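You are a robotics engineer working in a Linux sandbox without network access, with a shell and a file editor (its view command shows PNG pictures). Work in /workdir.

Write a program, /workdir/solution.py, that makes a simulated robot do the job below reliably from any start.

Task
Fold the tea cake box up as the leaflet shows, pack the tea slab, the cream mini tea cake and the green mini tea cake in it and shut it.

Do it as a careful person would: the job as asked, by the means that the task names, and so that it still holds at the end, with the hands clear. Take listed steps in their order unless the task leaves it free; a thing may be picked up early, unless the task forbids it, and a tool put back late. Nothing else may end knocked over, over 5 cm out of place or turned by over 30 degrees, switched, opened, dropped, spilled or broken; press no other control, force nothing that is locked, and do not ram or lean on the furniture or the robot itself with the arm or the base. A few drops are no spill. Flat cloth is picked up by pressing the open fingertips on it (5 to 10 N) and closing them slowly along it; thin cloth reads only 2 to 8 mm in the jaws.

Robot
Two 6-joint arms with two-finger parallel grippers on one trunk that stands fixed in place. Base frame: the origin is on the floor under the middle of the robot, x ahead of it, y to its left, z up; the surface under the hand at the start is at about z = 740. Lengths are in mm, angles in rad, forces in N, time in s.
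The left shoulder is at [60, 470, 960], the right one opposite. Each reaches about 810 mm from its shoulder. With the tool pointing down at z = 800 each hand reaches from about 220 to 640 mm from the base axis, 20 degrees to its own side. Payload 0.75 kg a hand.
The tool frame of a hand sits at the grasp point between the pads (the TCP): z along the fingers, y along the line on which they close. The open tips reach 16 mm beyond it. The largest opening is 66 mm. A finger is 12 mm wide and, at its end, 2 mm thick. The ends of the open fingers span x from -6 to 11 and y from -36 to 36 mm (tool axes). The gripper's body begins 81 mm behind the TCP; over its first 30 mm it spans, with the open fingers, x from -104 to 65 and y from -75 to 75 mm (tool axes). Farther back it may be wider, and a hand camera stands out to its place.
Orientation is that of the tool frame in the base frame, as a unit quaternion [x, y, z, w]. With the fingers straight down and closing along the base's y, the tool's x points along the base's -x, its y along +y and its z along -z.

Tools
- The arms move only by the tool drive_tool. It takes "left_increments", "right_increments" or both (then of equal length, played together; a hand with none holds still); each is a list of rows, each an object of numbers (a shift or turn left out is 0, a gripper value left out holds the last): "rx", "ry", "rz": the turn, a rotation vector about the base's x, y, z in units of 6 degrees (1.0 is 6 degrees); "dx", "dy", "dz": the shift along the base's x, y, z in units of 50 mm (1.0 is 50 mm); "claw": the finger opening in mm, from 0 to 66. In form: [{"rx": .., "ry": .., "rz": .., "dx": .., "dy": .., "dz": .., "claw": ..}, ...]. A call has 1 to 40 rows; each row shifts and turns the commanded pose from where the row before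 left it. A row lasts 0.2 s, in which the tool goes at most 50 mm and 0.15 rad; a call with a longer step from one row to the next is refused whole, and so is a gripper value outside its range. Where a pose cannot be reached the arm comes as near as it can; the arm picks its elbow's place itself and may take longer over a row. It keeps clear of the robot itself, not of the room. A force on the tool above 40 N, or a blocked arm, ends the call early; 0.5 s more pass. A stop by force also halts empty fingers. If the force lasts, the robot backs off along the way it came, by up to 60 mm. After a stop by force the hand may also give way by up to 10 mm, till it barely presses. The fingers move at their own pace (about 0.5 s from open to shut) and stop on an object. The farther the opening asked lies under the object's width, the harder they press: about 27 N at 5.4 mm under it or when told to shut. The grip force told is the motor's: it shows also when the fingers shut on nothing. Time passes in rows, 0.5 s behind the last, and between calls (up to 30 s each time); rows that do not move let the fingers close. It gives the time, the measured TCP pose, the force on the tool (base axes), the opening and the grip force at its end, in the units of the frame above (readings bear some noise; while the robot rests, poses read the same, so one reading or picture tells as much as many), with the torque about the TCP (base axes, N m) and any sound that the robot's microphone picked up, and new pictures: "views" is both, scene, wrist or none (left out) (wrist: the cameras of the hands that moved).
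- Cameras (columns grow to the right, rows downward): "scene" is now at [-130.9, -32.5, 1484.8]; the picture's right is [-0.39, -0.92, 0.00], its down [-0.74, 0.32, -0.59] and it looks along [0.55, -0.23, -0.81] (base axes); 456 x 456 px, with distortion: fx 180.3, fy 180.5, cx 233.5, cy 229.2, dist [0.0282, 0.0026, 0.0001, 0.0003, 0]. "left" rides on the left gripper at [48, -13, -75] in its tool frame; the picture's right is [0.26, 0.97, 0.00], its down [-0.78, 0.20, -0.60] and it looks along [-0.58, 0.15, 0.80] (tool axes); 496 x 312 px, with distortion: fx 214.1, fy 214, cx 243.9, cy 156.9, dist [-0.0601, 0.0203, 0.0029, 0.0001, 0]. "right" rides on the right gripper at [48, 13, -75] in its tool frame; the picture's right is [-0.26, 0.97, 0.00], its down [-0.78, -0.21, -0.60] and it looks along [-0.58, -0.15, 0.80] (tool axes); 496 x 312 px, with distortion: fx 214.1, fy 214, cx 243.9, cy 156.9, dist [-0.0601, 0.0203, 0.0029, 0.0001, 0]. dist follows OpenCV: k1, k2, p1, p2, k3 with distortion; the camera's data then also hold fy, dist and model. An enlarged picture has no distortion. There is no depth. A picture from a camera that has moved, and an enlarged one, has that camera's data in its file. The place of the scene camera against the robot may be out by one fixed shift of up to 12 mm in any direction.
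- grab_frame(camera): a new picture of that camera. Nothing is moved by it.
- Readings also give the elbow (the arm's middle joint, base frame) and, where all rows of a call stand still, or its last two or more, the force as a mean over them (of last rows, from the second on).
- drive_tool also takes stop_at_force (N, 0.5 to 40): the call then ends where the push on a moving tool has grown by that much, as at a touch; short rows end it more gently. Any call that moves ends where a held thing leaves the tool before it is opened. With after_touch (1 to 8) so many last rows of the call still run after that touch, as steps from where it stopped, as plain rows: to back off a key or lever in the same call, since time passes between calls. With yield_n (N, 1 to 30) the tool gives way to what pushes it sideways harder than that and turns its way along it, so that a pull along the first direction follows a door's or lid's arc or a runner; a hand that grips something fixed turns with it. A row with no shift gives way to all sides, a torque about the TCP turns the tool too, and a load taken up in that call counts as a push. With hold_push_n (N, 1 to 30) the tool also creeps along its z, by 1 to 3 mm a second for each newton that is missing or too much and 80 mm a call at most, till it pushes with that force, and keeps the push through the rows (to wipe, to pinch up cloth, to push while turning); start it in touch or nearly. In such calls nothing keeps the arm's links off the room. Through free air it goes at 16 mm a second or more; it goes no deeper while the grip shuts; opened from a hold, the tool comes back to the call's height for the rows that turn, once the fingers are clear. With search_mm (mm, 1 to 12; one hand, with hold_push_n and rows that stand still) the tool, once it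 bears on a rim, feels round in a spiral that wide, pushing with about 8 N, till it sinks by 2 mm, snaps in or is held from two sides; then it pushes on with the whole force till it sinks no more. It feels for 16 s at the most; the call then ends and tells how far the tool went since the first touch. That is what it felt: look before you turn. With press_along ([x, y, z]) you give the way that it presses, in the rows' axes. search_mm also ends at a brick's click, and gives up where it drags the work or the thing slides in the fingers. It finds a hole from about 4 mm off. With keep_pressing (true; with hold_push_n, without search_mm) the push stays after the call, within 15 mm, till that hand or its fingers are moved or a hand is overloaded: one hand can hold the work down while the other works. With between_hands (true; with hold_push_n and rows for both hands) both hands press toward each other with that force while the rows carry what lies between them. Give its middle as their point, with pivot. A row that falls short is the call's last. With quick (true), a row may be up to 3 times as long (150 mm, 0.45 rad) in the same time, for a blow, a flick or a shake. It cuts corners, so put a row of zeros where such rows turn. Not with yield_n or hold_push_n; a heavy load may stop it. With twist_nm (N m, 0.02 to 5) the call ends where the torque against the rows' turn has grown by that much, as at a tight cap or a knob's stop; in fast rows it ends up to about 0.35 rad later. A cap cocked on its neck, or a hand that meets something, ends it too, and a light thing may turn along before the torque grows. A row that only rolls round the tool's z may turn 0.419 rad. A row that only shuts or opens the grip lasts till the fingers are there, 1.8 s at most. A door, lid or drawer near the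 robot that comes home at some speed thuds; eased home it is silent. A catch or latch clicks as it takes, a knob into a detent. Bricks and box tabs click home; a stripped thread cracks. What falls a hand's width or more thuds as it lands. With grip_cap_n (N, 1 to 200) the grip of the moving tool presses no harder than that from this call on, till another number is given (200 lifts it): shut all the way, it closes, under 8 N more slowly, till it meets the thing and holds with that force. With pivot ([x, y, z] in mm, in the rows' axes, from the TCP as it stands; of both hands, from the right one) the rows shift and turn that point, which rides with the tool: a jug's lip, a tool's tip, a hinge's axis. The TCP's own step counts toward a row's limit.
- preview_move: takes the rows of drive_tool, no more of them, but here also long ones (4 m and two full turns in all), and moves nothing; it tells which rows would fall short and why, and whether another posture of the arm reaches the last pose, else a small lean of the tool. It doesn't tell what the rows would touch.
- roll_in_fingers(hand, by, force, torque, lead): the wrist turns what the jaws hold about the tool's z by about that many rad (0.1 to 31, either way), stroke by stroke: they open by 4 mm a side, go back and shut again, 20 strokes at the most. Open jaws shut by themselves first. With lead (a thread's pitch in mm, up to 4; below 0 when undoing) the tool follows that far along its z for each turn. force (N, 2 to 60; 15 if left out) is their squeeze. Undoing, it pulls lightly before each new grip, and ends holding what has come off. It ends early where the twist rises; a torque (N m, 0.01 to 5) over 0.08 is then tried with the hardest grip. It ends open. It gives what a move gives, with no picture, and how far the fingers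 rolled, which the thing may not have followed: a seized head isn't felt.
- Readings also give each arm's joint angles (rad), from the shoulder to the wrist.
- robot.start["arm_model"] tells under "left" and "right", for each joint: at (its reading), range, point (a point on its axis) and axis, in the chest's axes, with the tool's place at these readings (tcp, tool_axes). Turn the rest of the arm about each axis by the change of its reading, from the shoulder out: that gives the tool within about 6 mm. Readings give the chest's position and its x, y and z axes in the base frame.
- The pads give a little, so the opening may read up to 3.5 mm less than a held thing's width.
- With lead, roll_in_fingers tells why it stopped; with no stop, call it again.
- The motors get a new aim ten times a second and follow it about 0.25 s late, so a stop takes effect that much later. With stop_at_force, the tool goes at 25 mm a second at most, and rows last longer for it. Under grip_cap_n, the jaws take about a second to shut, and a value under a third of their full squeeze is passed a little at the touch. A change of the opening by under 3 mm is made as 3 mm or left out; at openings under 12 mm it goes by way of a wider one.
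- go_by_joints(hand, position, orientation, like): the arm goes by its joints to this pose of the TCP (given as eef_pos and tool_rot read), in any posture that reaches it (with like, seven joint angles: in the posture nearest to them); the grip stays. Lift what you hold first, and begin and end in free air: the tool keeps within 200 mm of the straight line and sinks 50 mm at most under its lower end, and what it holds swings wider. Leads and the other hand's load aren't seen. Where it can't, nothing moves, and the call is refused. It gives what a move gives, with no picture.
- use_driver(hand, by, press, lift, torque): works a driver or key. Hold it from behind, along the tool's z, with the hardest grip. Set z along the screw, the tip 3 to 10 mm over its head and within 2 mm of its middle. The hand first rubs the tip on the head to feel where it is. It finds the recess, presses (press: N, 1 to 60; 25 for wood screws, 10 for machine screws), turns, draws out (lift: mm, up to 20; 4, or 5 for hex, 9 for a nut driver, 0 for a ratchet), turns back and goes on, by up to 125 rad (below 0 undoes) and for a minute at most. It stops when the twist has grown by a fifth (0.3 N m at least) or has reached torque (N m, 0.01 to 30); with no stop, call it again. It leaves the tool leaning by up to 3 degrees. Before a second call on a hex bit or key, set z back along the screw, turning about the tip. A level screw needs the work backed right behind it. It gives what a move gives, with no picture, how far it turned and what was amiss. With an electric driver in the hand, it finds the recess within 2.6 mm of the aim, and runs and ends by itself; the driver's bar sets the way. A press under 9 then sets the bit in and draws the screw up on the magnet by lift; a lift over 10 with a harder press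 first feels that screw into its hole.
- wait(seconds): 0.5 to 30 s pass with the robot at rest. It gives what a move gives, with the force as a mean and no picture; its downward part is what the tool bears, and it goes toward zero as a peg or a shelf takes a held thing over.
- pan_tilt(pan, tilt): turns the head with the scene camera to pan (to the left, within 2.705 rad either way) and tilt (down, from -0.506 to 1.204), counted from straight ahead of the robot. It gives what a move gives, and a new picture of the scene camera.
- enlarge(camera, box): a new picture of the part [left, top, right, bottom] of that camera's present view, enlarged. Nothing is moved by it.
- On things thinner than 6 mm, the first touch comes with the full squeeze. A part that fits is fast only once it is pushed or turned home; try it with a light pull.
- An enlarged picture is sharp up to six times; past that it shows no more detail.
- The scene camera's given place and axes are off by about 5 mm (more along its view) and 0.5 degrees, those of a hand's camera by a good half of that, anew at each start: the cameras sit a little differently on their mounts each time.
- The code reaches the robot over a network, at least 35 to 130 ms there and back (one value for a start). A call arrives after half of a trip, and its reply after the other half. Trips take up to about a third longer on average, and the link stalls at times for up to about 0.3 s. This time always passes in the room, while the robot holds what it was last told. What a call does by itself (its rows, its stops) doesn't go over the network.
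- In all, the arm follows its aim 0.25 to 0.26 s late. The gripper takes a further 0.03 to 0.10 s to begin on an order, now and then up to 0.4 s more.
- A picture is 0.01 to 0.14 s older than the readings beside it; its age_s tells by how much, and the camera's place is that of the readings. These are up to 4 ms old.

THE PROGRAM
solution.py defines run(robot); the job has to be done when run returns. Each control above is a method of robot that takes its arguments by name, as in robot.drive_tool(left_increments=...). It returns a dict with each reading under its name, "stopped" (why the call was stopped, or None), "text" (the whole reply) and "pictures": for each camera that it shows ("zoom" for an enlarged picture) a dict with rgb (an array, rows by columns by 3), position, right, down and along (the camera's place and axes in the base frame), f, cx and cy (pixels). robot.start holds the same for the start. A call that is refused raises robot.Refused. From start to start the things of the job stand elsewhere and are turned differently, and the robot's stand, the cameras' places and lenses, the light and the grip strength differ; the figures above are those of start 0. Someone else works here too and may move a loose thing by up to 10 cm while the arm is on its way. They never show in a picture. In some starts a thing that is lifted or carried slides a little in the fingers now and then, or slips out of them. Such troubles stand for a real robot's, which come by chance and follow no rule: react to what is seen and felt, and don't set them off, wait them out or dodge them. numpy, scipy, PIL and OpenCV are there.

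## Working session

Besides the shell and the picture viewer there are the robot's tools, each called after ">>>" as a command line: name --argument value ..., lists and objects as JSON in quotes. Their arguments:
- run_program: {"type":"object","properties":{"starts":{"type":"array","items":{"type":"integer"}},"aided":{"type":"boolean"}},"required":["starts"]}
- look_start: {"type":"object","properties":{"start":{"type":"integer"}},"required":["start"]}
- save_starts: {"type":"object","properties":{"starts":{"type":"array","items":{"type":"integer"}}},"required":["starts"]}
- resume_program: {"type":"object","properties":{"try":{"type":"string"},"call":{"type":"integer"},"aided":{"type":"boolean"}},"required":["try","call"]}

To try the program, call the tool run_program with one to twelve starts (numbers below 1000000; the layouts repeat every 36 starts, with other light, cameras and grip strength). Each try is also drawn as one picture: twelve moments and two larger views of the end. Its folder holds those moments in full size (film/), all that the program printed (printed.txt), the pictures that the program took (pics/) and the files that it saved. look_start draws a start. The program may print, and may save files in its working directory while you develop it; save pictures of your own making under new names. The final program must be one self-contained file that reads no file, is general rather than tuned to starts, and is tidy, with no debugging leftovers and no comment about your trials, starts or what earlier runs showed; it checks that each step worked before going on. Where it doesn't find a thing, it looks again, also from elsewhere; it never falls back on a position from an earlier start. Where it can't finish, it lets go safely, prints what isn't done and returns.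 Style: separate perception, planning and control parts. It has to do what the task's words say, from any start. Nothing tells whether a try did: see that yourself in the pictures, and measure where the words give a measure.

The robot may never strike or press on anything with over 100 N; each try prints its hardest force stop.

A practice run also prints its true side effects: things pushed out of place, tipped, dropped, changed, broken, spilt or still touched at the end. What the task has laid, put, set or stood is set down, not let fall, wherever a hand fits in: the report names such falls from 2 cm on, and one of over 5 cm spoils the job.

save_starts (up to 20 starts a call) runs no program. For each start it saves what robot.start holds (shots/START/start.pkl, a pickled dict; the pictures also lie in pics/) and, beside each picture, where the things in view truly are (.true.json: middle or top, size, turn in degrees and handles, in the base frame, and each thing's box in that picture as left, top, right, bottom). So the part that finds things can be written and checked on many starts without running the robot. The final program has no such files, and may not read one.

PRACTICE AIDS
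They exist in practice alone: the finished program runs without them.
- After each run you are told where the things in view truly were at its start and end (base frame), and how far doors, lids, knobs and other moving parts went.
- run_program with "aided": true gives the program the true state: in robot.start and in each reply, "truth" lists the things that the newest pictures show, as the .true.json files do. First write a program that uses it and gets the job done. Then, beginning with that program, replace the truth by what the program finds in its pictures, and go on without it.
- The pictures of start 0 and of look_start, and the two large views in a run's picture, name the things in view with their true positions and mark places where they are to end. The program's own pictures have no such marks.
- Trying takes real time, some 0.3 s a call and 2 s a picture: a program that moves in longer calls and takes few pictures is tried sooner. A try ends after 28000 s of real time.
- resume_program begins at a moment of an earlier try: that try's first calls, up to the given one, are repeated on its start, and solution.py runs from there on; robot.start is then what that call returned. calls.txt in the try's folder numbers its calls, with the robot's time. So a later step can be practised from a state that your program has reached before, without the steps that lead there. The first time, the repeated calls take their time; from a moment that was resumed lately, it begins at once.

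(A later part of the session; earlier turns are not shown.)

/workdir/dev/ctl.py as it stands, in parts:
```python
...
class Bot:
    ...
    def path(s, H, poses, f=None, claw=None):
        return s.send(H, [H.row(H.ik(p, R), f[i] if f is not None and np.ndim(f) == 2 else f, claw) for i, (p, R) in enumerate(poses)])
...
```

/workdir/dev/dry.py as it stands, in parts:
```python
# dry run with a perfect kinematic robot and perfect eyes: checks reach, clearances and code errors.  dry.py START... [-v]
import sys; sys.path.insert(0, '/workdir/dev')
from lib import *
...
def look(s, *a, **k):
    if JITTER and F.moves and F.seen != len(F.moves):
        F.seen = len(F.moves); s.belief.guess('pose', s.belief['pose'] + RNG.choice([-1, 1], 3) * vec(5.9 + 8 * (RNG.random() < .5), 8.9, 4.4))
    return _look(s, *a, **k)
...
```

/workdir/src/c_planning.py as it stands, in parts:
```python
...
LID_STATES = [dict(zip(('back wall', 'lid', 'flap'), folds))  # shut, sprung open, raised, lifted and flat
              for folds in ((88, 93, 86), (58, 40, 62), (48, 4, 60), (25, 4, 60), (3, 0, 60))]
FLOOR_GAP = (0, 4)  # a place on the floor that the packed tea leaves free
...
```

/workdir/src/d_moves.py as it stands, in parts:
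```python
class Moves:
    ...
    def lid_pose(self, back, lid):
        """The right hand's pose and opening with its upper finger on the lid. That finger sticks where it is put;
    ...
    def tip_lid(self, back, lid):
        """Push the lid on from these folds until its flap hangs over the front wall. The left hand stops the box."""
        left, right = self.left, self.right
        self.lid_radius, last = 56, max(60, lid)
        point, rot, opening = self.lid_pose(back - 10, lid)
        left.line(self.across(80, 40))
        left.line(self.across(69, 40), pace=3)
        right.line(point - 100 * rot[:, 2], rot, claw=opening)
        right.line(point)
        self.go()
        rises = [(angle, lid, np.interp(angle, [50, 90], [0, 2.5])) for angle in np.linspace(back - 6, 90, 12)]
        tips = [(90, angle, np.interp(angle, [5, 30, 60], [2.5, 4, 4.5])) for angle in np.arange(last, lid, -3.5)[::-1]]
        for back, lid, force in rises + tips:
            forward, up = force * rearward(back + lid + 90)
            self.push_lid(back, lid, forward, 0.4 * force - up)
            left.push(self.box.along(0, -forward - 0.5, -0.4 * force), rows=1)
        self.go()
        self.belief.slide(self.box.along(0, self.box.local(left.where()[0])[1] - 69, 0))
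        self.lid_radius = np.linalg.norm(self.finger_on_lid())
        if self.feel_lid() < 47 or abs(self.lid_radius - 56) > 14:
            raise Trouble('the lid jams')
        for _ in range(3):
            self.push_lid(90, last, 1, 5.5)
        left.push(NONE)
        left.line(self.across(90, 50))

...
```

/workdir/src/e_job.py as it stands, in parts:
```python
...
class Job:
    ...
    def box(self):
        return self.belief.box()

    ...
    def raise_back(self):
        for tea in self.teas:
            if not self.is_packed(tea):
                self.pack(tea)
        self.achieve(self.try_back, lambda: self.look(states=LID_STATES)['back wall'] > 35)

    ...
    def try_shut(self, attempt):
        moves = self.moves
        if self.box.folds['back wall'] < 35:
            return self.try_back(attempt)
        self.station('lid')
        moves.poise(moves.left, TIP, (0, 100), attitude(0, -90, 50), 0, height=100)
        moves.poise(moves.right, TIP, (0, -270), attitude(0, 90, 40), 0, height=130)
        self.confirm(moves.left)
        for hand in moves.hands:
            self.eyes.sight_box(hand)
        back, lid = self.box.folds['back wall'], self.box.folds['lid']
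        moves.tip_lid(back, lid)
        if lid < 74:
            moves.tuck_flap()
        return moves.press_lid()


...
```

```bash
cd /workdir; cat src/b_perception.py
```

```text
# ---------------------------------------------------------------------------------------------------------------------
# Perception
# ---------------------------------------------------------------------------------------------------------------------

class Camera:
    """Where a picture was taken from, and through what lens."""

    def __init__(self, picture):
        self.size = vec(*picture['rgb'].shape[1::-1])
        self.position = vec(*picture['position'])
        self.axes = Rotation.from_matrix(np.transpose([picture[key] for key in ('right', 'down', 'along')])).as_matrix()
        self.focal = vec(picture['f'], picture.get('fy') or picture['f'])
        self.middle = vec(picture['cx'], picture['cy'])
        self.dist = np.zeros(5) if picture.get('dist') is None else vec(*picture['dist'])

    def carried(self, old, new):
        """The camera after the frame that it rides on has gone from the pose `old` to `new`."""
        other, rot = copy.copy(self), new[1] @ old[1].T
        other.position, other.axes = new[0] + rot @ (self.position - old[0]), rot @ self.axes
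        return other

    def nudged(self, errors, pivot):
        return self.carried((pivot, np.eye(3)), (pivot + errors[:3], from_rotvec(errors[3:])))

    def project(self, points):
        local = (points - self.position) @ self.axes
        x, y = np.moveaxis(local[..., :2] / np.maximum(local[..., 2:], 5), -1, 0)
        k1, k2, p1, p2, k3 = self.dist
        r2 = np.minimum(x * x + y * y, 3)
        scale = 1 + r2 * (k1 + r2 * (k2 + r2 * k3))
        bent = np.stack([x * scale + 2 * p1 * x * y + p2 * (r2 + 2 * x * x),
                         y * scale + 2 * p2 * x * y + p1 * (r2 + 2 * y * y)], -1)
        return np.clip(bent * self.focal + self.middle, -1e4, 1e4)

    def rays(self, pixels):
        bent = (pixels - self.middle) / self.focal
        flat = cv2.undistortPoints(bent.reshape(-1, 1, 2), np.eye(3), self.dist).reshape(bent.shape)
        return unit(np.concatenate([flat, np.ones_like(flat[..., :1])], -1)) @ self.axes.T


def sample(image, pixels, outside=0.0):
    return map_coordinates(image, [pixels[..., 1], pixels[..., 0]], order=1, cval=outside)


def square(size):
    return np.ones((size, size), np.uint8)


class Picture:
    """A picture taken apart into hues that shadows leave alone, the dashed cut edges of the card,
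    and the places that the black robot hides. If `unprinted`, thin lines and letters are wiped out first."""

    def __init__(self, picture, unprinted=False):
        self.camera, rgb = Camera(picture), np.uint8(picture['rgb'])
        if unprinted:
            rgb = cv2.medianBlur(rgb, 11)
        red, green, blue = cv2.split(cv2.GaussianBlur(np.float32(rgb), (0, 0), 0.6))
        self.light = red + green + blue
        self.warm = (red - blue) / (red + blue + 40)
        self.green = (2 * green - red - blue) / (2 * green + red + blue + 80)
        shade = np.log(self.light + 90)
        self.dashes = cv2.GaussianBlur(abs(shade - cv2.medianBlur(shade, 5)), (0, 0), 1.2)
        black = (self.light < 0.42 * np.percentile(self.light, 90)) & (self.warm < 0.16)
        self.hidden = np.float32(cv2.dilate(cv2.morphologyEx(np.uint8(black), cv2.MORPH_OPEN, square(7)), square(7)))

    def shows(self, pixels):
        return sample(self.hidden, pixels, 1.0) < 0.5

    def drop(self, field, pixels, normals):
        return sample(field, pixels - normals) - sample(field, pixels + normals)


class BoxOutline:
    """The edges of the box that a camera can make out: its silhouette, and cut edges that face the camera."""

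    def __init__(self, camera, box, panel=None):
        chosen = np.ones_like(EDGE_CUT) if panel is None else EDGE_PANELS == NAMES.index(panel)
        panels, points, ways = EDGE_PANELS[chosen], EDGE_POINTS[chosen], EDGE_WAYS[chosen]
        outward = np.cross(ways, Z)
        places = box.placed(panels, points)
        pixels = camera.project(places)
        along, out, up = (camera.project(box.placed(panels, points + way)) - pixels
                          for way in (ways, outward, Z * CARD / 2))
        normals = unit(along)[:, ::-1] * (1, -1)
        normals *= np.sign((out * normals).sum(1))[:, None]
        bulge = (up * normals).sum(1)
        brink = pixels + abs(bulge)[:, None] * normals
        inside, free, beyond = np.isinf(box.depth(camera.position, camera.rays(brink + vec(-1.5, 2, 4.5)[:, None, None] * normals)))
        views = places - camera.position
        nearest = box.depth(camera.position, unit(views))
        facing = -(box.turned(panels, outward) * unit(views)).sum(1)
        silhouette = free & beyond & ~inside & (nearest > np.linalg.norm(views, axis=1) - 30)
        rim = (EDGE_CUT[chosen] & ~free & (facing > 0.5) & (abs(bulge) > 0.7) & (places[:, 2] > TABLE + 8)
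               & (nearest > np.linalg.norm(views, axis=1) - 4))
        keep = (silhouette | rim) & (np.linalg.norm(along, axis=1) > 0.2)
        points = points + (silhouette * np.sign(bulge))[:, None] * Z * CARD / 2
        self.panels, self.points, self.normals, self.rim = panels[keep], points[keep], normals[keep], rim[keep]

    def pixels(self, camera, box):
        return camera.project(box.placed(self.panels, self.points))

    def strength(self, picture, probes):
        """How much the picture looks like this edge at each probe; 1 is a clear edge."""
        drop = picture.drop(picture.warm, probes, self.normals[:, None]) / 0.14
        return np.where(self.rim[:, None], sample(picture.dashes, probes) / 0.12, np.maximum(drop, -0.6 * drop))

    def support(self, picture, camera, box, reach):
        """Grows with each point that has an edge within `reach` pixels, and falls with each that has none."""
        pixels = self.pixels(camera, box)
        probes = pixels[:, None] + np.arange(-reach, reach + 0.1)[:, None] * self.normals[:, None]
        return (np.clip(self.strength(picture, probes).max(1), 0, 1) - 0.4) @ picture.shows(pixels)


class TeaOutline:
    """The silhouette of a piece of tea."""

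    def __init__(self, tea, camera, pose):
        flat = camera.project(tea.placed(pose, tea.corners))
        hull = cv2.convexHull(np.float32(flat), returnPoints=False).ravel()
        self.points, ways = dotted(tea.corners[hull], 4)
        along = camera.project(tea.placed(pose, self.points + ways)) - self.pixels(camera, pose)
        self.normals = unit(along)[:, ::-1] * (1, -1)

    def pixels(self, camera, pose):
        return camera.project(Tea.placed(pose, self.points))

    def strength(self, picture, probes):
        drops = [picture.drop(hue, probes, 1.5 * self.normals[:, None]) for hue in (picture.warm, picture.green)]
        return np.hypot(*drops) / 0.08


class Fit:
    """Draws a model's outline onto the edges in a picture, starting from a Gaussian guess at the model's values.

    `scene(values)` gives a camera and a thing, and `outline(camera, thing)` the edges that should show.
    """

    def __init__(self, picture, scene, outline, mean, covariance, reaches, free=None, start=None):
        root, count = np.linalg.cholesky(covariance), len(mean)
        nudges = np.diag(np.sqrt(np.diag(covariance)) / 100)
        away = np.zeros(count) if start is None else start
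        for reach in reaches:
            values = mean + root @ away
            edges = outline(*scene(values))
            pixels = edges.pixels(*scene(values))
            slopes = np.zeros((len(pixels), count))
            for k in range(count) if free is None else free:
                slopes[:, k] = ((edges.pixels(*scene(values + nudges[k])) - pixels) * edges.normals).sum(1) / nudges[k, k]
            slopes = slopes @ root
            offsets, found = self.search(picture, edges, pixels, reach)
            change = np.zeros(count)
            for _ in range(5):
                misses = offsets - slopes @ change
                weights = found / (1 + (misses / max(reach / 4, 0.7)) ** 2) / max(reach / 2, 1.5) ** 2
                sureness = slopes.T @ (slopes * weights[:, None]) + np.eye(count)
                change = np.linalg.solve(sureness, slopes.T @ (offsets * weights) - away)
            away = away + change
        self.values, self.covariance = mean + root @ away, root @ np.linalg.inv(sureness) @ root.T
        self.hits = (found & (abs(misses) < 1.5)).sum()
        self.share = self.hits / max(picture.shows(pixels).sum(), 1)
        self.merit = self.hits * (1 + self.share) - away @ away / 2

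    @staticmethod
    def search(picture, edges, pixels, reach):
        """How far along its normal the best edge lies from each point, and whether there is one."""
        steps = np.arange(-reach, reach + 0.1, 0.5)
        probes = pixels[:, None] + steps[:, None] * edges.normals[:, None]
        strengths = edges.strength(picture, probes) * picture.shows(probes)
        best = (np.minimum(strengths, 1) * (1 - 0.4 * abs(steps) / reach) + 0.3 * strengths).argmax(1)
        near = np.clip(best[:, None] + np.arange(-2, 3), 0, len(steps) - 1)
        weights = np.maximum(np.take_along_axis(strengths, near, 1), 1e-3) ** 4
        return (steps[near] * weights).sum(1) / weights.sum(1), weights[:, 2] > 0.35 ** 4


class Belief:
    """What the pictures have shown so far: one Gaussian over the errors of the arms and cameras and the box's state."""

    ARM = [0.012] * 3 + [0.04] * 3 + [4] * 3 + [0.01] * 3 + [3] * 3 + [0.006] * 3
    SPREADS = {'left': ARM, 'right': ARM, 'scene': [9] * 3 + [0.01] * 3, 'shake': [0.4] * 3 + [0.002] * 3,
               'pose': [10, 10, 4], **{name: [0.01] for name in NAMES}}

    def __init__(self):
        owners = np.array([name for name, spreads in self.SPREADS.items() for _ in spreads])
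        self.places = {name: np.flatnonzero(owners == name) for name in self.SPREADS}
        self.values = np.zeros(len(owners))
        self.covariance = np.diag(np.concatenate(list(self.SPREADS.values())) ** 2.0)

    def __getitem__(self, name):
        return self.values[self.places[name]]

    def guess(self, name, values, spreads=None):
        """Replace what is known of one part by a fresh guess."""
        places = self.places[name]
        self.values[places] = values
        self.covariance[places] = self.covariance[:, places] = 0
        self.covariance[places, places] = np.square(self.SPREADS[name] if spreads is None else spreads)

    def expect(self, folds, spread):
        for panel, fold in folds.items():
            self.guess(panel, fold, spread)

    def slide(self, way):
        """Take note that the box has slid this far over the table."""
        self.values[self.places['pose'][:2]] += way[:2]
        self.loosen('pose', (2, 2, 1))

    def loosen(self, name, spreads):
        self.covariance[self.places[name], self.places[name]] += np.square(spreads)

    def box(self, values=None):
        values = self.values if values is None else values
        return Box(values[self.places['pose']], values[-len(NAMES):])

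    def camera(self, shot, values=None):
        """The true place of the camera that took a shot."""
        values = self.values if values is None else values
        camera, errors = shot.picture.camera, values[self.places[shot.source]]
        if shot.source == 'scene':
            camera = camera.nudged(errors, camera.position)
        else:
            told, true = shot.arm.forward(shot.q), shot.arm.forward(shot.q, errors)
            camera = camera.carried(told, true)
            camera = camera.nudged(np.r_[true[1] @ errors[12:15], true[1] @ errors[15:]], camera.position)
        aimed_at = camera.position + camera.axes[:, 2] * (camera.position[2] - TABLE)
        return camera.nudged(values[self.places['shake']], aimed_at)

    def fit(self, shot, reaches, tries=1):
        """The best of some fits of the box's outline to a shot."""
        self.guess('shake', 0)
        loose = [name for name in NAMES if self.covariance[self.places[name], self.places[name]] > 0.01]
        free = np.concatenate([self.places[name] for name in (shot.source, 'shake', 'pose', *loose)])
        chance, fits = np.random.default_rng(0), []
        while len(fits) < tries and sum(fit.share > 0.85 for fit in fits) < 2:
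            fits.append(Fit(shot.picture, lambda values: (self.camera(shot, values), self.box(values)), BoxOutline,
                            self.values, self.covariance, reaches, free,
                            chance.normal(size=len(self.values)) * 0.7 * bool(fits)))
        return max(fits, key=lambda fit: fit.merit)

    def adopt(self, fit):
        self.values, self.covariance = fit.values.copy(), (fit.covariance + fit.covariance.T) / 2
        self.guess('shake', 0)

    def scan(self, shots, panel, angles):
        """Take up the angle at which a panel's own edges match some shots best; in doubt, the one expected."""
        views = [(shot.picture, self.camera(shot), 1.5 if shot.source == 'scene' else 3) for shot in shots]
        values, merits = self.values.copy(), []
        for angle in angles:
            values[self.places[panel]] = angle
            box = self.box(values)
            merits.append(sum(BoxOutline(camera, box, panel).support(picture, camera, box, reach)
                              for picture, camera, reach in views))
        surprise = np.minimum(abs(angles - self[panel]) / 6, 4)
        self.guess(panel, angles[np.argmax(merits - surprise)], 4)


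class Shot:
    """A picture, with the camera that took it and, for a hand's camera, the joint angles of its arm."""

    def __init__(self, picture, source, arm=None, q=None):
        self.taken, self.picture, self.source, self.arm, self.q = picture, Picture(picture), source, arm, q


class TopView:
    """A shot laid out on a level plane, as a map of square cells."""

    CELL = 4
    GRID = np.stack(np.meshgrid(np.arange(120, 780, CELL), np.arange(-620, 560, CELL), indexing='ij'), -1)

    def __init__(self, shot, camera, height):
        self.camera, self.points = camera, np.dstack([self.GRID, np.full(self.GRID.shape[:2], TABLE + height)])
        pixels = camera.project(self.points)
        self.shown = shot.picture.shows(pixels)
        warm, green = sample(shot.picture.warm, pixels), sample(shot.picture.green, pixels)
        middle = self.shown & (abs(self.GRID[..., 0] - 420) < 110)
        bare = middle & (warm <= np.percentile(warm[middle], 40))
        self.warm, self.green = warm - np.median(warm[bare]), green - np.median(green[bare])

    def looks_like(self, name):
        if name == 'tea slab':
            return self.green < -0.07
        if name == 'green cake':
            return self.green > 0.06
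        low, high = (0.035, 0.17) if name == 'cream cake' else (0.12, 0.36)
        return (self.warm > low) & (self.warm < high) & (abs(self.green) < 0.07)

    def match(self, name, shape, yaws):
        """Where a shape, centred in its array, best covers what has the hue of `name`: the pose and a mark up to 1."""
        evidence = np.float32(2 * self.looks_like(name) - 1) * self.shown
        shape, best = np.float32(shape), []
        stencil = 2 * shape - cv2.dilate(shape, square(7))
        for yaw in yaws:
            spin = cv2.getRotationMatrix2D((len(shape) // 2,) * 2, float(yaw), 1)
            marks = cv2.filter2D(evidence, -1, cv2.warpAffine(stencil, spin, stencil.shape), borderType=cv2.BORDER_CONSTANT)
            marks = (marks + stencil.clip(max=0).sum()) / shape.sum()
            best.append((marks.max(), *self.GRID[np.unravel_index(marks.argmax(), marks.shape)], yaw))
        mark, *pose = max(best)
        return vec(*pose), mark

    def patch(self, radius):
        """A square of cells about the origin."""
        steps = np.arange(-radius, radius + 1) * self.CELL
        return np.stack(np.meshgrid(steps, steps, 0, indexing='ij'), -1)[:, :, 0]

    def find_box(self, box):
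        rays = unit(box.centre + self.patch(78) @ box.rot.T - self.camera.position)
        return self.match('card', np.isfinite(box.depth(self.camera.position, rays)), range(-180, 180, 4))

    def find_tea(self, tea):
        x, y, _ = np.moveaxis(self.patch(18), -1, 0)
        shape = np.hypot(x, y) < 29 if tea.round else (abs(x) < 51) & (abs(y) < 25)
        return self.match(tea.name, shape, [0] if tea.round else range(-90, 90, 6))

    def not_table(self, box, teas):
        """The cells that are neither bare table nor covered by the things of the job."""
        known = np.isfinite(box.depth(self.camera.position, unit(self.points - self.camera.position)))
        for tea in teas:
            known |= np.linalg.norm(self.GRID - tea.pose[:2], axis=-1) < (40 if tea.round else 62)
        known = cv2.dilate(np.uint8(known), square(5))
        odd = (cv2.GaussianBlur(self.warm, (0, 0), 1) > 0.03) | (~self.shown & (self.GRID[..., 0] < 320))
        return self.GRID[cv2.morphologyEx(np.uint8(odd & (known == 0)), cv2.MORPH_OPEN, square(4)) > 0]


class Eyes:
    """Takes the pictures and keeps the belief and the poses of the tea up to date."""

    GAZES = ((0.0, 0.95), (0.25, 1.1), (-0.25, 0.85))

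    def __init__(self, robot, belief):
        self.robot, self.belief = robot, belief
        self.gaze(0)

    def gaze(self, number):
        pan, tilt = self.GAZES[number]
        self.head = Camera(self.robot.pan_tilt(pan=pan, tilt=tilt)['pictures']['scene'])

    def scene(self, point, radius):
        """An enlarged shot of what lies within `radius` of a point."""
        half = self.head.focal[0] * radius / ((point - self.head.position) @ self.head.axes[:, 2])
        middle = np.clip(self.head.project(point), half + 1, self.head.size - half - 1)
        corners = [int(value) for value in (*middle - half, *middle + half)]
        return Shot(self.robot.enlarge(camera='scene', box=corners)['pictures']['zoom'], 'scene')

    def wrist(self, hand):
        return Shot(self.robot.grab_frame(camera=hand.name)['pictures'][hand.name], hand.name, hand.arm, hand.read_q)

    def survey(self, height=0.0):
        shot = self.scene(vec(380, -30, TABLE), 620)
        return TopView(shot, self.belief.camera(shot), height)

    def search(self, name, find):
        """Look over the whole table until `find` succeeds, if need be with the head turned elsewhere."""
        for number in range(len(self.GAZES)):
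            if number:
                self.gaze(number)
            found = find()
            if number:
                self.gaze(0)
            if found:
                return
        raise Trouble(f'the {name} is not to be seen')

    def find_box(self, panels=(), close_ups=(), states=({},)):
        def find():
            view = self.survey()
            for state in states:
                self.belief.expect(state, 8)
                self.belief.guess('pose', view.find_box(self.belief.box())[0])
                if self.track_box(panels, close_ups, states, tries=4):
                    return True
            return False
        self.search('box', find)

    def track_box(self, panels=(), close_ups=(), states=({},), tries=1):
        """Fit the box near where it is believed to be, in the best of some `states`, and measure `panels` afresh.
        From one side alone a standing panel can look like a flat one; close-ups tell them apart."""
        shot, fits = self.scene(self.belief.box().at(0, -50, 20), 265), []
        for state in states:
            belief = copy.deepcopy(self.belief)
            belief.expect(state, 8)
            belief.loosen('pose', (4, 4, 1.5))
            fits.append((belief, belief.fit(shot, (14, 8, 5, 3, 2), max(tries, len(states)))))
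        belief, fit = max(fits, key=lambda pair: pair[1].merit)
        if panels:
            belief.values = fit.values
            for panel in panels:
                belief.scan([shot, *close_ups], panel, np.arange(-60 if 'ear' in panel else -9, 125, 3))
            fit = belief.fit(shot, (5, 3, 2))
        if fit.share < 0.6 or fit.hits < 60:
            return False
        self.belief.adopt(fit)
        return True

    def sight_box(self, hand, tries=1):
        """Learn from a hand's own camera where that hand truly is against the box."""
        fit = self.belief.fit(self.wrist(hand), (20, 14, 8, 5, 3, 2) if tries > 1 else (8, 5, 3, 2), tries)
        if fit.share < 0.65 or fit.hits < 40:
            return False
        self.belief.adopt(fit)
        return True

    def find_tea(self, *teas):
        missing = list(teas)

        def find():
            view = self.survey(14)
            for tea in list(missing):
                pose, mark = view.find_tea(tea)
                if mark > 0 and self.spot_tea(tea, pose, TABLE):
                    missing.remove(tea)
            return not missing
        self.search(' or the '.join(tea.name for tea in teas), find)

    def refind_tea(self, *teas):
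        """Make sure that pieces of tea still lie where they did, and search for those that do not."""
        lost = [tea for tea in teas if not self.spot_tea(tea, tea.pose[:3], tea.level)]
        if lost:
            self.find_tea(*lost)

    def spot_tea(self, tea, pose, level):
        tea.pose = vec(*pose, level)
        return self.track_tea(tea, self.scene(vec(*pose[:2], level), 130))

    def track_tea(self, tea, shot, spreads=(8, 8, 5, 1)):
        """Fit a piece of tea near where it is believed to be."""
        camera, picture, chance = self.belief.camera(shot), Picture(shot.taken, True), np.random.default_rng(0)
        fit = max((Fit(picture, lambda pose: (camera, pose), lambda *scene: TeaOutline(tea, *scene), tea.pose,
                       np.diag(np.square(spreads)), (16, 10, 6, 3, 2), start=chance.normal(size=4) * bool(k))
                   for k in range(14)), key=lambda fit: fit.merit)
        if fit.share < 0.6 or fit.hits < 12:
            return False
        tea.pose = fit.values
        return True
```

```bash
cd /workdir; python3 - <<'EOF'
import sys; sys.path.insert(0,'/workdir/dev'); from sub import sub
sub('src/e_job.py', ("self.look(states=LID_STATES)['back wall'] > 35)", "self.look(states=LID_STATES)['back wall'] > BACK_RAISED)"),
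 ("if self.box.folds['back wall'] < 35:", "if self.box.folds['back wall'] <= BACK_RAISED:"))
sub('src/c_planning.py', ("(58, 40, 62), (48, 4, 60), (25, 4, 60), (3, 0, 60))]", "(58, 40, 62), (40, 2, 60), (22, 2, 60), (3, 0, 60))]\nBACK_RAISED = 29  # the least fold of the back wall that lets the right hand in under the lid"))
sub('src/d_moves.py', ("point, rot, opening = self.lid_pose(back - 10, lid)", "point, rot, opening = self.lid_pose(max(back - 10, 24), lid)"),
 ("for angle in np.linspace(back - 6, 90, 12)]", "for angle in np.linspace(max(back - 6, 27), 90, 12)]"))
EOF
python3 dev/b.py; (nice -n 19 sh -c 'for k in 0 1 2 3 4 5 6 7 8 9 10 11; do python3 dev/dry.py $k -j; done' > /tmp/dryj.txt 2>&1 &)
```

```text
(no output)
```

>>> run_program --starts '[2,9,6,3,44,4,7,12,13,14,15,16]' --aided true

```text
start 2: the program ran to its end; ended at 1156 s after 479 calls; force stops 0; side effects: none; picture: runs/070_start2/film.png
truly, at the start (base frame, mm): tea cake box middle [491.0, 216.0, 741.0], turned 165.0 degrees; tea slab middle [582.0, -244.0, 750.0], turned 73.0 degrees; tea cake box inside top [491.0, 214.0, 743.0], turned 165.0 degrees; mini tea cake middle [412.0, -170.0, 750.0], turned -122.0 degrees; mini tea cake middle [465.0, -300.0, 750.0], turned -17.0 degrees; tea cake box lid flap middle [426.0, -36.0, 741.0], turned to 0.0 degrees (shut 90.0, open 0.0); tea cake box right lid wing middle [338.0, 68.0, 741.0], turned to 0.0 degrees (shut 90.0, open 0.0); tea cake box lid middle [446.0, 43.0, 741.0], turned to -0.0 degrees (shut 90.0, open 0.0); tea cake box right back ear middle [350.0, 158.0, 741.0], turned to 0.0 degrees (shut 90.0, open 0.0); tea cake box right side middle [373.0, 246.0, 741.0], turned to 0.0 degrees (shut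 90.0, open 0.0); tea cake box back wall middle [468.0, 127.0, 741.0], turned to -0.0 degrees (shut 90.0, open 0.0); tea cake box left lid wing middle [552.0, 13.0, 741.0], turned to 0.0 degrees (shut 90.0, open 0.0); tea cake box right front ear middle [397.0, 336.0, 741.0], turned to -0.0 degrees (shut 90.0, open 0.0); tea cake box front wall middle [514.0, 305.0, 741.0], turned to -0.0 degrees (shut 90.0, open 0.0); tea cake box left back ear middle [586.0, 97.0, 741.0], turned to 0.0 degrees (shut 90.0, open 0.0); tea cake box wall top middle [521.0, 332.0, 741.0], turned to -0.0 degrees (shut 90.0, open 0.0)
truly, at the end (base frame, mm): tea cake box middle [399.0, 56.0, 741.0], turned -178.0 degrees; tea slab middle [412.0, 18.0, 753.0], turned -178.0 degrees; tea cake box inside top [399.0, 54.0, 743.0], turned -178.0 degrees; mini tea cake middle [437.0, 79.0, 753.0], turned -149.0 degrees; mini tea cake middle [358.0, 76.0, 753.0], turned -14.0 degrees; tea cake box lid flap middle [405.0, -130.0, 875.0], turned to 60.5 degrees (shut 90.0, open 0.0); tea cake box right lid wing middle [313.0, -87.0, 824.0], turned to 92.9 degrees (shut 90.0, open 0.0); tea cake box wall top middle [397.0, 120.0, 792.0], turned to 82.1 degrees (shut 90.0, open 0.0); tea cake box lid middle [404.0, -96.0, 809.0], turned to 22.8 degrees (shut 90.0, open 0.0); blue sample tube middle [528.0, -660.0, 803.0], turned -90.0 degrees; tea cake box front wall middle [397.0, 123.0, 767.0], turned to 89.5 degrees (shut 90.0, open 0.0); tea cake box inner wall middle [397.0, 116.0, 768.0], turned to 97.0 degrees (shut 90.0, open 0.0); tea cake box left lid wing middle [495.0, -82.0, 824.0], turned to 93.5 degrees (shut 90.0, open 0.0); tea cake box right side middle [302.0, 53.0, 767.0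], turned to 88.8 degrees (shut 90.0, open 0.0); filling block middle [500.0, -720.0, 754.0], turned -90.0 degrees
truly, parts that move: tea cake box lid flap turns from 90 (shut) to 0 (open) degrees: 0 at the start, -0.1 to 121.7 on the way, 60.5 at the end; tea cake box right lid wing turns from 90 (shut) to 0 (open) degrees: 0 at the start, 0 to 172 on the way, 92.9 at the end; tea cake box lid turns from 90 (shut) to 0 (open) degrees: -0 at the start, -0.2 to 47.9 on the way, 22.8 at the end; tea cake box right back ear turns from 90 (shut) to 0 (open) degrees: 0 at the start, -66.5 to 172 on the way, 93.6 at the end; tea cake box right side turns from 90 (shut) to 0 (open) degrees: 0 at the start, 0 to 159.5 on the way, 88.8 at the end; tea cake box back wall turns from 90 (shut) to 0 (open) degrees: -0 at the start, -0.8 to 59.6 on the way, 25.6 at the end; tea cake box left lid wing turns from 90 (shut) to 0 (open) degrees: 0 at the start, 0 to 172 on the way, 93.5 at the end; tea cake box right front ear turns from 90 (shut) to 0 (open) degrees: -0 at the start, -70.2 to 172 on the way, 89.6 at the end
 39 bench 296 664 box [493.  211.1 -15.1]
478 TROUBLE it did not hold
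Stopped, because it did not hold. Not done: raise the back wall; shut the lid
479 end t=1156 fw=89 top=75 inn=98 bw=26 lid=23 flap=60 FS=90 Ffe=90 Fbe=95 Fw=96 NS=88 Nfe=90 Nbe=95 Nw=93

start 9: the program ran to its end; ended at 1098 s after 474 calls; force stops 0; side effects: none; picture: runs/070_start9/film.png
truly, at the start (base frame, mm): tea cake box middle [495.0, 193.0, 741.0], turned 165.0 degrees; tea slab middle [622.0, -257.0, 750.0], turned -94.0 degrees; tea cake box inside top [494.0, 191.0, 743.0], turned 165.0 degrees; mini tea cake middle [388.0, -219.0, 750.0], turned 121.0 degrees; mini tea cake middle [609.0, -146.0, 750.0], turned 171.0 degrees; blue sample tube middle [528.0, -660.0, 803.0], turned -90.0 degrees; filling block middle [500.0, -720.0, 754.0], turned -90.0 degrees; tea cake box right lid wing middle [341.0, 47.0, 741.0], turned to 0.0 degrees (shut 90.0, open 0.0); tea cake box right back ear middle [354.0, 136.0, 741.0], turned to 0.0 degrees (shut 90.0, open 0.0); tea cake box right side middle [377.0, 225.0, 741.0], turned to 0.0 degrees (shut 90.0, open 0.0); tea cake box lid middle [448.0, 21.0, 741.0], turned to -0.0 degrees (shut 90.0, open 0.0); tea cake box back wall middle [471.0, 104.0, 741.0], turned to -0.0 degrees (shut 90.0, open 0.0); tea cake box lid flap middle [427.0, -58.0, 741.0], turned to 0.0 degrees (shut 90.0, open 0.0); tea cake box right front ear middle [402.0, 314.0, 741.0], turned to -0.0 degrees (shut 90.0, open 0.0); tea cake box left lid wing middle [554.0, -11.0, 741.0], turned to 0.0 degrees (shut 90.0, open 0.0); tea cake box front wall middle [519.0, 281.0, 741.0], turned to -0.0 degrees (shut 90.0, open 0.0)
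truly, at the end (base frame, mm): tea cake box middle [399.0, 38.0, 741.0], turned 177.0 degrees; tea slab middle [407.0, 0.0, 753.0], turned -3.0 degrees; tea cake box inside top [398.0, 36.0, 743.0], turned 177.0 degrees; mini tea cake middle [434.0, 57.0, 753.0], turned 101.0 degrees; mini tea cake middle [359.0, 62.0, 753.0], turned 170.0 degrees; tea cake box wall top middle [401.0, 101.0, 792.0], turned to 81.8 degrees (shut 90.0, open 0.0); blue sample tube middle [528.0, -660.0, 803.0], turned -90.0 degrees; tea cake box front wall middle [401.0, 104.0, 767.0], turned to 89.5 degrees (shut 90.0, open 0.0); tea cake box inner wall middle [401.0, 97.0, 768.0], turned to 97.3 degrees (shut 90.0, open 0.0); tea cake box lid flap middle [401.0, 93.0, 766.0], turned to 85.1 degrees (shut 90.0, open 0.0); tea cake box right side middle [302.0, 42.0, 767.0], turned to 89.7 degrees (shut 90.0, open 0.0); filling block middle [500.0, -720.0, 754.0], turned -90.0 degrees; tea cake box lid middle [398.0, 31.0, 789.0], turned to 94.7 degrees (shut 90.0, open 0.0); tea cake box right lid wing middle [307.0, 37.0, 770.0], turned to 92.0 degrees (shut 90.0, open 0.0); leaflet middle [748.0, 427.0, 873.0], turned -83.0 degrees
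truly, parts that move: tea cake box right lid wing turns from 90 (shut) to 0 (open) degrees: 0 at the start, 0 to 172 on the way, 92 at the end; tea cake box right back ear turns from 90 (shut) to 0 (open) degrees: 0 at the start, -45.4 to 172 on the way, 90.3 at the end; tea cake box right side turns from 90 (shut) to 0 (open) degrees: 0 at the start, 0 to 152.6 on the way, 89.7 at the end; tea cake box lid turns from 90 (shut) to 0 (open) degrees: -0 at the start, -0.2 to 94.7 on the way, 94.7 at the end; tea cake box back wall turns from 90 (shut) to 0 (open) degrees: -0 at the start, -0.7 to 90.5 on the way, 87.7 at the end; tea cake box lid flap turns from 90 (shut) to 0 (open) degrees: 0 at the start, 0 to 118.5 on the way, 85.1 at the end; tea cake box right front ear turns from 90 (shut) to 0 (open) degrees: -0 at the start, -45.4 to 172 on the way, 89.6 at the end; tea cake box left lid wing turns from 90 (shut) to 0 (open) degrees: 0 at the start, 0 to 172 on the way, 92.6 at the end
 39 bench 296 680 box [494.8 198.4 -14.8]
The box is folded, packed and shut.
474 end t=1098 fw=89 top=77 inn=98 bw=87 lid=101 flap=86 FS=90 Ffe=90 Fbe=95 Fw=95 NS=88 Nfe=90 Nbe=97 Nw=93

start 6: the program ran to its end; ended at 1174 s after 490 calls; force stops 0; side effects: none; picture: runs/070_start6/film.png
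truly, at the start (base frame, mm): tea cake box middle [417.0, 109.0, 741.0], turned 154.0 degrees; tea slab middle [578.0, -226.0, 750.0], turned -85.0 degrees; tea cake box inside top [416.0, 107.0, 743.0], turned 154.0 degrees; mini tea cake middle [441.0, -216.0, 750.0], turned 14.0 degrees; mini tea cake middle [354.0, -275.0, 750.0], turned 87.0 degrees; tea cake box right back ear middle [268.0, 80.0, 741.0], turned to 0.0 degrees (shut 90.0, open 0.0); tea cake box right lid wing middle [238.0, -6.0, 741.0], turned to 0.0 degrees (shut 90.0, open 0.0); tea cake box back wall middle [377.0, 26.0, 741.0], turned to -0.0 degrees (shut 90.0, open 0.0); tea cake box lid flap middle [303.0, -126.0, 741.0], turned to 0.0 degrees (shut 90.0, open 0.0); tea cake box right side middle [307.0, 162.0, 741.0], turned to 0.0 degrees (shut 90.0, open 0.0); tea cake box lid middle [339.0, -52.0, 741.0], turned to -0.0 degrees (shut 90.0, open 0.0); tea cake box left lid wing middle [437.0, -103.0, 741.0], turned to 0.0 degrees (shut 90.0, open 0.0); tea cake box right front ear middle [348.0, 245.0, 741.0], turned to -0.0 degrees (shut 90.0, open 0.0); tea cake box left back ear middle [486.0, -27.0, 741.0], turned to 0.0 degrees (shut 90.0, open 0.0); tea cake box front wall middle [457.0, 191.0, 741.0], turned to -0.0 degrees (shut 90.0, open 0.0); tea cake box left side middle [526.0, 55.0, 741.0], turned to 0.0 degrees (shut 90.0, open 0.0)
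truly, at the end (base frame, mm): tea cake box middle [394.0, 36.0, 741.0], turned 180.0 degrees; tea slab middle [399.0, -1.0, 753.0], turned 0.0 degrees; tea cake box inside top [394.0, 34.0, 743.0], turned 180.0 degrees; mini tea cake middle [431.0, 58.0, 753.0], turned 13.0 degrees; mini tea cake middle [354.0, 57.0, 753.0], turned 87.0 degrees; tea cake box wall top middle [394.0, 99.0, 792.0], turned to 77.4 degrees (shut 90.0, open 0.0); tea cake box front wall middle [394.0, 103.0, 767.0], turned to 89.6 degrees (shut 90.0, open 0.0); tea cake box inner wall middle [394.0, 96.0, 768.0], turned to 101.6 degrees (shut 90.0, open 0.0); tea cake box lid flap middle [394.0, 91.0, 764.0], turned to 84.3 degrees (shut 90.0, open 0.0); blue sample tube middle [478.0, -760.0, 803.0], turned -90.0 degrees; tea cake box lid middle [394.0, 29.0, 788.0], turned to 95.4 degrees (shut 90.0, open 0.0); tea cake box right side middle [298.0, 36.0, 767.0], turned to 89.8 degrees (shut 90.0, open 0.0); tea cake box right lid wing middle [303.0, 31.0, 769.0], turned to 92.2 degrees (shut 90.0, open 0.0); tea cake box back wall middle [394.0, -32.0, 767.0], turned to 87.7 degrees (shut 90.0, open 0.0)
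truly, parts that move: tea cake box right back ear turns from 90 (shut) to 0 (open) degrees: 0 at the start, -47.1 to 172 on the way, 89.8 at the end; tea cake box right lid wing turns from 90 (shut) to 0 (open) degrees: 0 at the start, 0 to 172 on the way, 92.2 at the end; tea cake box back wall turns from 90 (shut) to 0 (open) degrees: -0 at the start, -0.5 to 90.5 on the way, 87.7 at the end; tea cake box lid flap turns from 90 (shut) to 0 (open) degrees: 0 at the start, 0 to 109.4 on the way, 84.3 at the end; tea cake box right side turns from 90 (shut) to 0 (open) degrees: 0 at the start, 0 to 153 on the way, 89.8 at the end; tea cake box lid turns from 90 (shut) to 0 (open) degrees: -0 at the start, -0.3 to 95.4 on the way, 95.4 at the end; tea cake box left lid wing turns from 90 (shut) to 0 (open) degrees: 0 at the start, 0 to 172 on the way, 92.6 at the end; tea cake box right front ear turns from 90 (shut) to 0 (open) degrees: -0 at the start, -47.2 to 172 on the way, 89.6 at the end
 39 bench 248 628 box [416.2 107.5 -26.4]
390 TROUBLE the tea slab has moved
The box is folded, packed and shut.
490 end t=1174 fw=89 top=76 inn=98 bw=87 lid=101 flap=86 FS=90 Ffe=90 Fbe=95 Fw=96 NS=88 Nfe=90 Nbe=95 Nw=94

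start 3: the program ran to its end; ended at 1133 s after 476 calls; force stops 0; side effects: none; picture: runs/070_start3/film.png
truly, at the start (base frame, mm): tea cake box middle [415.0, 174.0, 741.0], turned 158.0 degrees; tea slab middle [553.0, -247.0, 750.0], turned -30.0 degrees; tea cake box inside top [415.0, 172.0, 743.0], turned 158.0 degrees; mini tea cake middle [418.0, -305.0, 750.0], turned 19.0 degrees; mini tea cake middle [396.0, -168.0, 750.0], turned -106.0 degrees; tea cake box right back ear middle [268.0, 135.0, 741.0], turned to 0.0 degrees (shut 90.0, open 0.0); tea cake box back wall middle [381.0, 89.0, 741.0], turned to -0.0 degrees (shut 90.0, open 0.0); tea cake box right side middle [303.0, 220.0, 741.0], turned to 0.0 degrees (shut 90.0, open 0.0); tea cake box lid flap middle [317.0, -67.0, 741.0], turned to 0.0 degrees (shut 90.0, open 0.0); tea cake box right lid wing middle [244.0, 48.0, 741.0], turned to 0.0 degrees (shut 90.0, open 0.0); tea cake box lid middle [348.0, 9.0, 741.0], turned to -0.0 degrees (shut 90.0, open 0.0); tea cake box left lid wing middle [449.0, -36.0, 741.0], turned to 0.0 degrees (shut 90.0, open 0.0); tea cake box right front ear middle [338.0, 305.0, 741.0], turned to -0.0 degrees (shut 90.0, open 0.0); tea cake box front wall middle [450.0, 259.0, 741.0], turned to -0.0 degrees (shut 90.0, open 0.0); tea cake box left back ear middle [493.0, 43.0, 741.0], turned to 0.0 degrees (shut 90.0, open 0.0); tea cake box left side middle [528.0, 128.0, 741.0], turned to 0.0 degrees (shut 90.0, open 0.0)
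truly, at the end (base frame, mm): tea cake box middle [393.0, 44.0, 741.0], turned 180.0 degrees; tea slab middle [404.0, 6.0, 753.0], turned 0.0 degrees; tea cake box inside top [393.0, 42.0, 743.0], turned 180.0 degrees; mini tea cake middle [431.0, 65.0, 753.0], turned 20.0 degrees; mini tea cake middle [355.0, 64.0, 753.0], turned -104.0 degrees; tea cake box wall top middle [393.0, 107.0, 792.0], turned to 83.9 degrees (shut 90.0, open 0.0); tea cake box front wall middle [393.0, 111.0, 767.0], turned to 89.5 degrees (shut 90.0, open 0.0); tea cake box inner wall middle [393.0, 104.0, 768.0], turned to 95.2 degrees (shut 90.0, open 0.0); blue sample tube middle [478.0, -710.0, 803.0], turned -90.0 degrees; tea cake box lid flap middle [393.0, 99.0, 764.0], turned to 84.3 degrees (shut 90.0, open 0.0); leaflet middle [713.0, 363.0, 873.0], turned -75.0 degrees; tea cake box lid middle [393.0, 37.0, 788.0], turned to 95.3 degrees (shut 90.0, open 0.0); tea cake box right side middle [297.0, 44.0, 767.0], turned to 89.8 degrees (shut 90.0, open 0.0); tea cake box right lid wing middle [302.0, 39.0, 769.0], turned to 91.9 degrees (shut 90.0, open 0.0)
truly, parts that move: tea cake box right back ear turns from 90 (shut) to 0 (open) degrees: 0 at the start, -69.6 to 172 on the way, 89.7 at the end; tea cake box back wall turns from 90 (shut) to 0 (open) degrees: -0 at the start, -0.8 to 90.5 on the way, 87.7 at the end; tea cake box right side turns from 90 (shut) to 0 (open) degrees: 0 at the start, 0 to 160.1 on the way, 89.8 at the end; tea cake box lid flap turns from 90 (shut) to 0 (open) degrees: 0 at the start, 0 to 111.4 on the way, 84.3 at the end; tea cake box right lid wing turns from 90 (shut) to 0 (open) degrees: 0 at the start, 0 to 172 on the way, 91.9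 at the end; tea cake box lid turns from 90 (shut) to 0 (open) degrees: -0 at the start, -0.3 to 95.4 on the way, 95.3 at the end; tea cake box left lid wing turns from 90 (shut) to 0 (open) degrees: 0 at the start, 0 to 172 on the way, 92.5 at the end; tea cake box right front ear turns from 90 (shut) to 0 (open) degrees: -0 at the start, -73.7 to 172 on the way, 89.6 at the end
 39 bench 248 632 box [417.8 173.  -22.3]
387 TROUBLE the cream cake has moved
The box is folded, packed and shut.
476 end t=1133 fw=89 top=76 inn=98 bw=86 lid=91 flap=86 FS=90 Ffe=90 Fbe=95 Fw=95 NS=89 Nfe=90 Nbe=96 Nw=94

start 44: the program ran to its end; ended at 1083 s after 463 calls; force stops 0; side effects: none; picture: runs/070_start44/film.png
truly, at the start (base frame, mm): tea cake box middle [343.0, 135.0, 741.0], turned 179.0 degrees; tea slab middle [426.0, -229.0, 750.0], turned 161.0 degrees; tea cake box inside top [343.0, 133.0, 743.0], turned 179.0 degrees; mini tea cake middle [356.0, -328.0, 750.0], turned 5.0 degrees; mini tea cake middle [311.0, -215.0, 750.0], turned 135.0 degrees; tea cake box back wall middle [341.0, 43.0, 741.0], turned to -0.0 degrees (shut 90.0, open 0.0); tea cake box front wall middle [345.0, 227.0, 741.0], turned to -0.0 degrees (shut 90.0, open 0.0); tea cake box right side middle [221.0, 137.0, 741.0], turned to 0.0 degrees (shut 90.0, open 0.0); tea cake box left side middle [465.0, 133.0, 741.0], turned to 0.0 degrees (shut 90.0, open 0.0); tea cake box right back ear middle [220.0, 46.0, 741.0], turned to 0.0 degrees (shut 90.0, open 0.0); tea cake box lid flap middle [338.0, -125.0, 741.0], turned to 0.0 degrees (shut 90.0, open 0.0); tea cake box wall top middle [345.0, 255.0, 741.0], turned to -0.0 degrees (shut 90.0, open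 0.0); tea cake box left back ear middle [463.0, 42.0, 741.0], turned to 0.0 degrees (shut 90.0, open 0.0); tea cake box lid middle [340.0, -43.0, 741.0], turned to -0.0 degrees (shut 90.0, open 0.0); tea cake box right front ear middle [223.0, 230.0, 741.0], turned to -0.0 degrees (shut 90.0, open 0.0); tea cake box inner wall middle [346.0, 283.0, 741.0], turned to -0.0 degrees (shut 90.0, open 0.0)
truly, at the end (base frame, mm): tea cake box middle [390.0, 46.0, 741.0], turned 179.0 degrees; tea slab middle [395.0, 8.0, 753.0], turned 179.0 degrees; tea cake box inside top [390.0, 44.0, 743.0], turned 179.0 degrees; mini tea cake middle [427.0, 69.0, 753.0], turned -11.0 degrees; mini tea cake middle [350.0, 67.0, 753.0], turned 134.0 degrees; leaflet middle [618.0, 323.0, 873.0], turned -90.0 degrees; blue sample tube middle [378.0, -710.0, 803.0], turned -90.0 degrees; tea cake box wall top middle [392.0, 109.0, 792.0], turned to 80.2 degrees (shut 90.0, open 0.0); tea cake box front wall middle [392.0, 112.0, 767.0], turned to 89.5 degrees (shut 90.0, open 0.0); tea cake box inner wall middle [391.0, 105.0, 768.0], turned to 98.9 degrees (shut 90.0, open 0.0); tea cake box lid flap middle [391.0, 101.0, 765.0], turned to 84.7 degrees (shut 90.0, open 0.0); tea cake box lid middle [390.0, 39.0, 788.0], turned to 95.0 degrees (shut 90.0, open 0.0); tea cake box right side middle [293.0, 48.0, 767.0], turned to 89.7 degrees (shut 90.0, open 0.0); tea cake box right lid wing middle [299.0, 43.0, 770.0], turned to 93.0 degrees (shut 90.0, open 0.0); filling block middle [350.0, -770.0, 754.0], turned -90.0 degrees; leaflet middle [641.0, -150.0, 873.0], turned 90.0 degrees
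truly, parts that move: tea cake box back wall turns from 90 (shut) to 0 (open) degrees: -0 at the start, -0.7 to 90.6 on the way, 87.9 at the end; tea cake box front wall turns from 90 (shut) to 0 (open) degrees: -0 at the start, -0.1 to 90.9 on the way, 89.5 at the end; tea cake box right side turns from 90 (shut) to 0 (open) degrees: 0 at the start, 0 to 160.2 on the way, 89.7 at the end; tea cake box left side turns from 90 (shut) to 0 (open) degrees: 0 at the start, 0 to 149.2 on the way, 88.8 at the end; tea cake box right back ear turns from 90 (shut) to 0 (open) degrees: 0 at the start, -69.6 to 172 on the way, 89.5 at the end; tea cake box lid flap turns from 90 (shut) to 0 (open) degrees: 0 at the start, 0 to 115.5 on the way, 84.7 at the end; tea cake box wall top turns from 90 (shut) to 0 (open) degrees: -0 at the start, -3.3 to 83.1 on the way, 80.2 at the end; tea cake box left back ear turns from 90 (shut) to 0 (open) degrees: 0 at the start, -33.1 to 172 on the way, 89.6 at the end
 39 bench 232 532 box [341.2 132.2  -1. ]
The box is folded, packed and shut.
463 end t=1083 fw=89 top=76 inn=98 bw=87 lid=101 flap=86 FS=90 Ffe=90 Fbe=95 Fw=96 NS=88 Nfe=90 Nbe=96 Nw=94

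start 4: the program ran to its end; ended at 1136 s after 461 calls; force stops 0; side effects: none; picture: runs/070_start4/film.png
truly, at the start (base frame, mm): tea cake box middle [359.0, 79.0, 741.0], turned -150.0 degrees; tea slab middle [457.0, -324.0, 750.0], turned -74.0 degrees; tea cake box inside top [360.0, 78.0, 743.0], turned -150.0 degrees; mini tea cake middle [359.0, -229.0, 750.0], turned 10.0 degrees; mini tea cake middle [323.0, -350.0, 750.0], turned 165.0 degrees; tea cake box back wall middle [405.0, 0.0, 741.0], turned to -0.0 degrees (shut 90.0, open 0.0); tea cake box right back ear middle [300.0, -61.0, 741.0], turned to 0.0 degrees (shut 90.0, open 0.0); tea cake box right side middle [254.0, 18.0, 741.0], turned to 0.0 degrees (shut 90.0, open 0.0); tea cake box lid middle [449.0, -75.0, 741.0], turned to -0.0 degrees (shut 90.0, open 0.0); tea cake box right lid wing middle [355.0, -133.0, 741.0], turned to 0.0 degrees (shut 90.0, open 0.0); tea cake box front wall middle [313.0, 158.0, 741.0], turned to -0.0 degrees (shut 90.0, open 0.0); tea cake box left back ear middle [510.0, 62.0, 741.0], turned to 0.0 degrees (shut 90.0, open 0.0); tea cake box left side middle [464.0, 141.0, 741.0], turned to 0.0 degrees (shut 90.0, open 0.0); tea cake box right front ear middle [207.0, 98.0, 741.0], turned to -0.0 degrees (shut 90.0, open 0.0); tea cake box wall top middle [298.0, 183.0, 741.0], turned to -0.0 degrees (shut 90.0, open 0.0); tea cake box left lid wing middle [546.0, -21.0, 741.0], turned to 0.0 degrees (shut 90.0, open 0.0)
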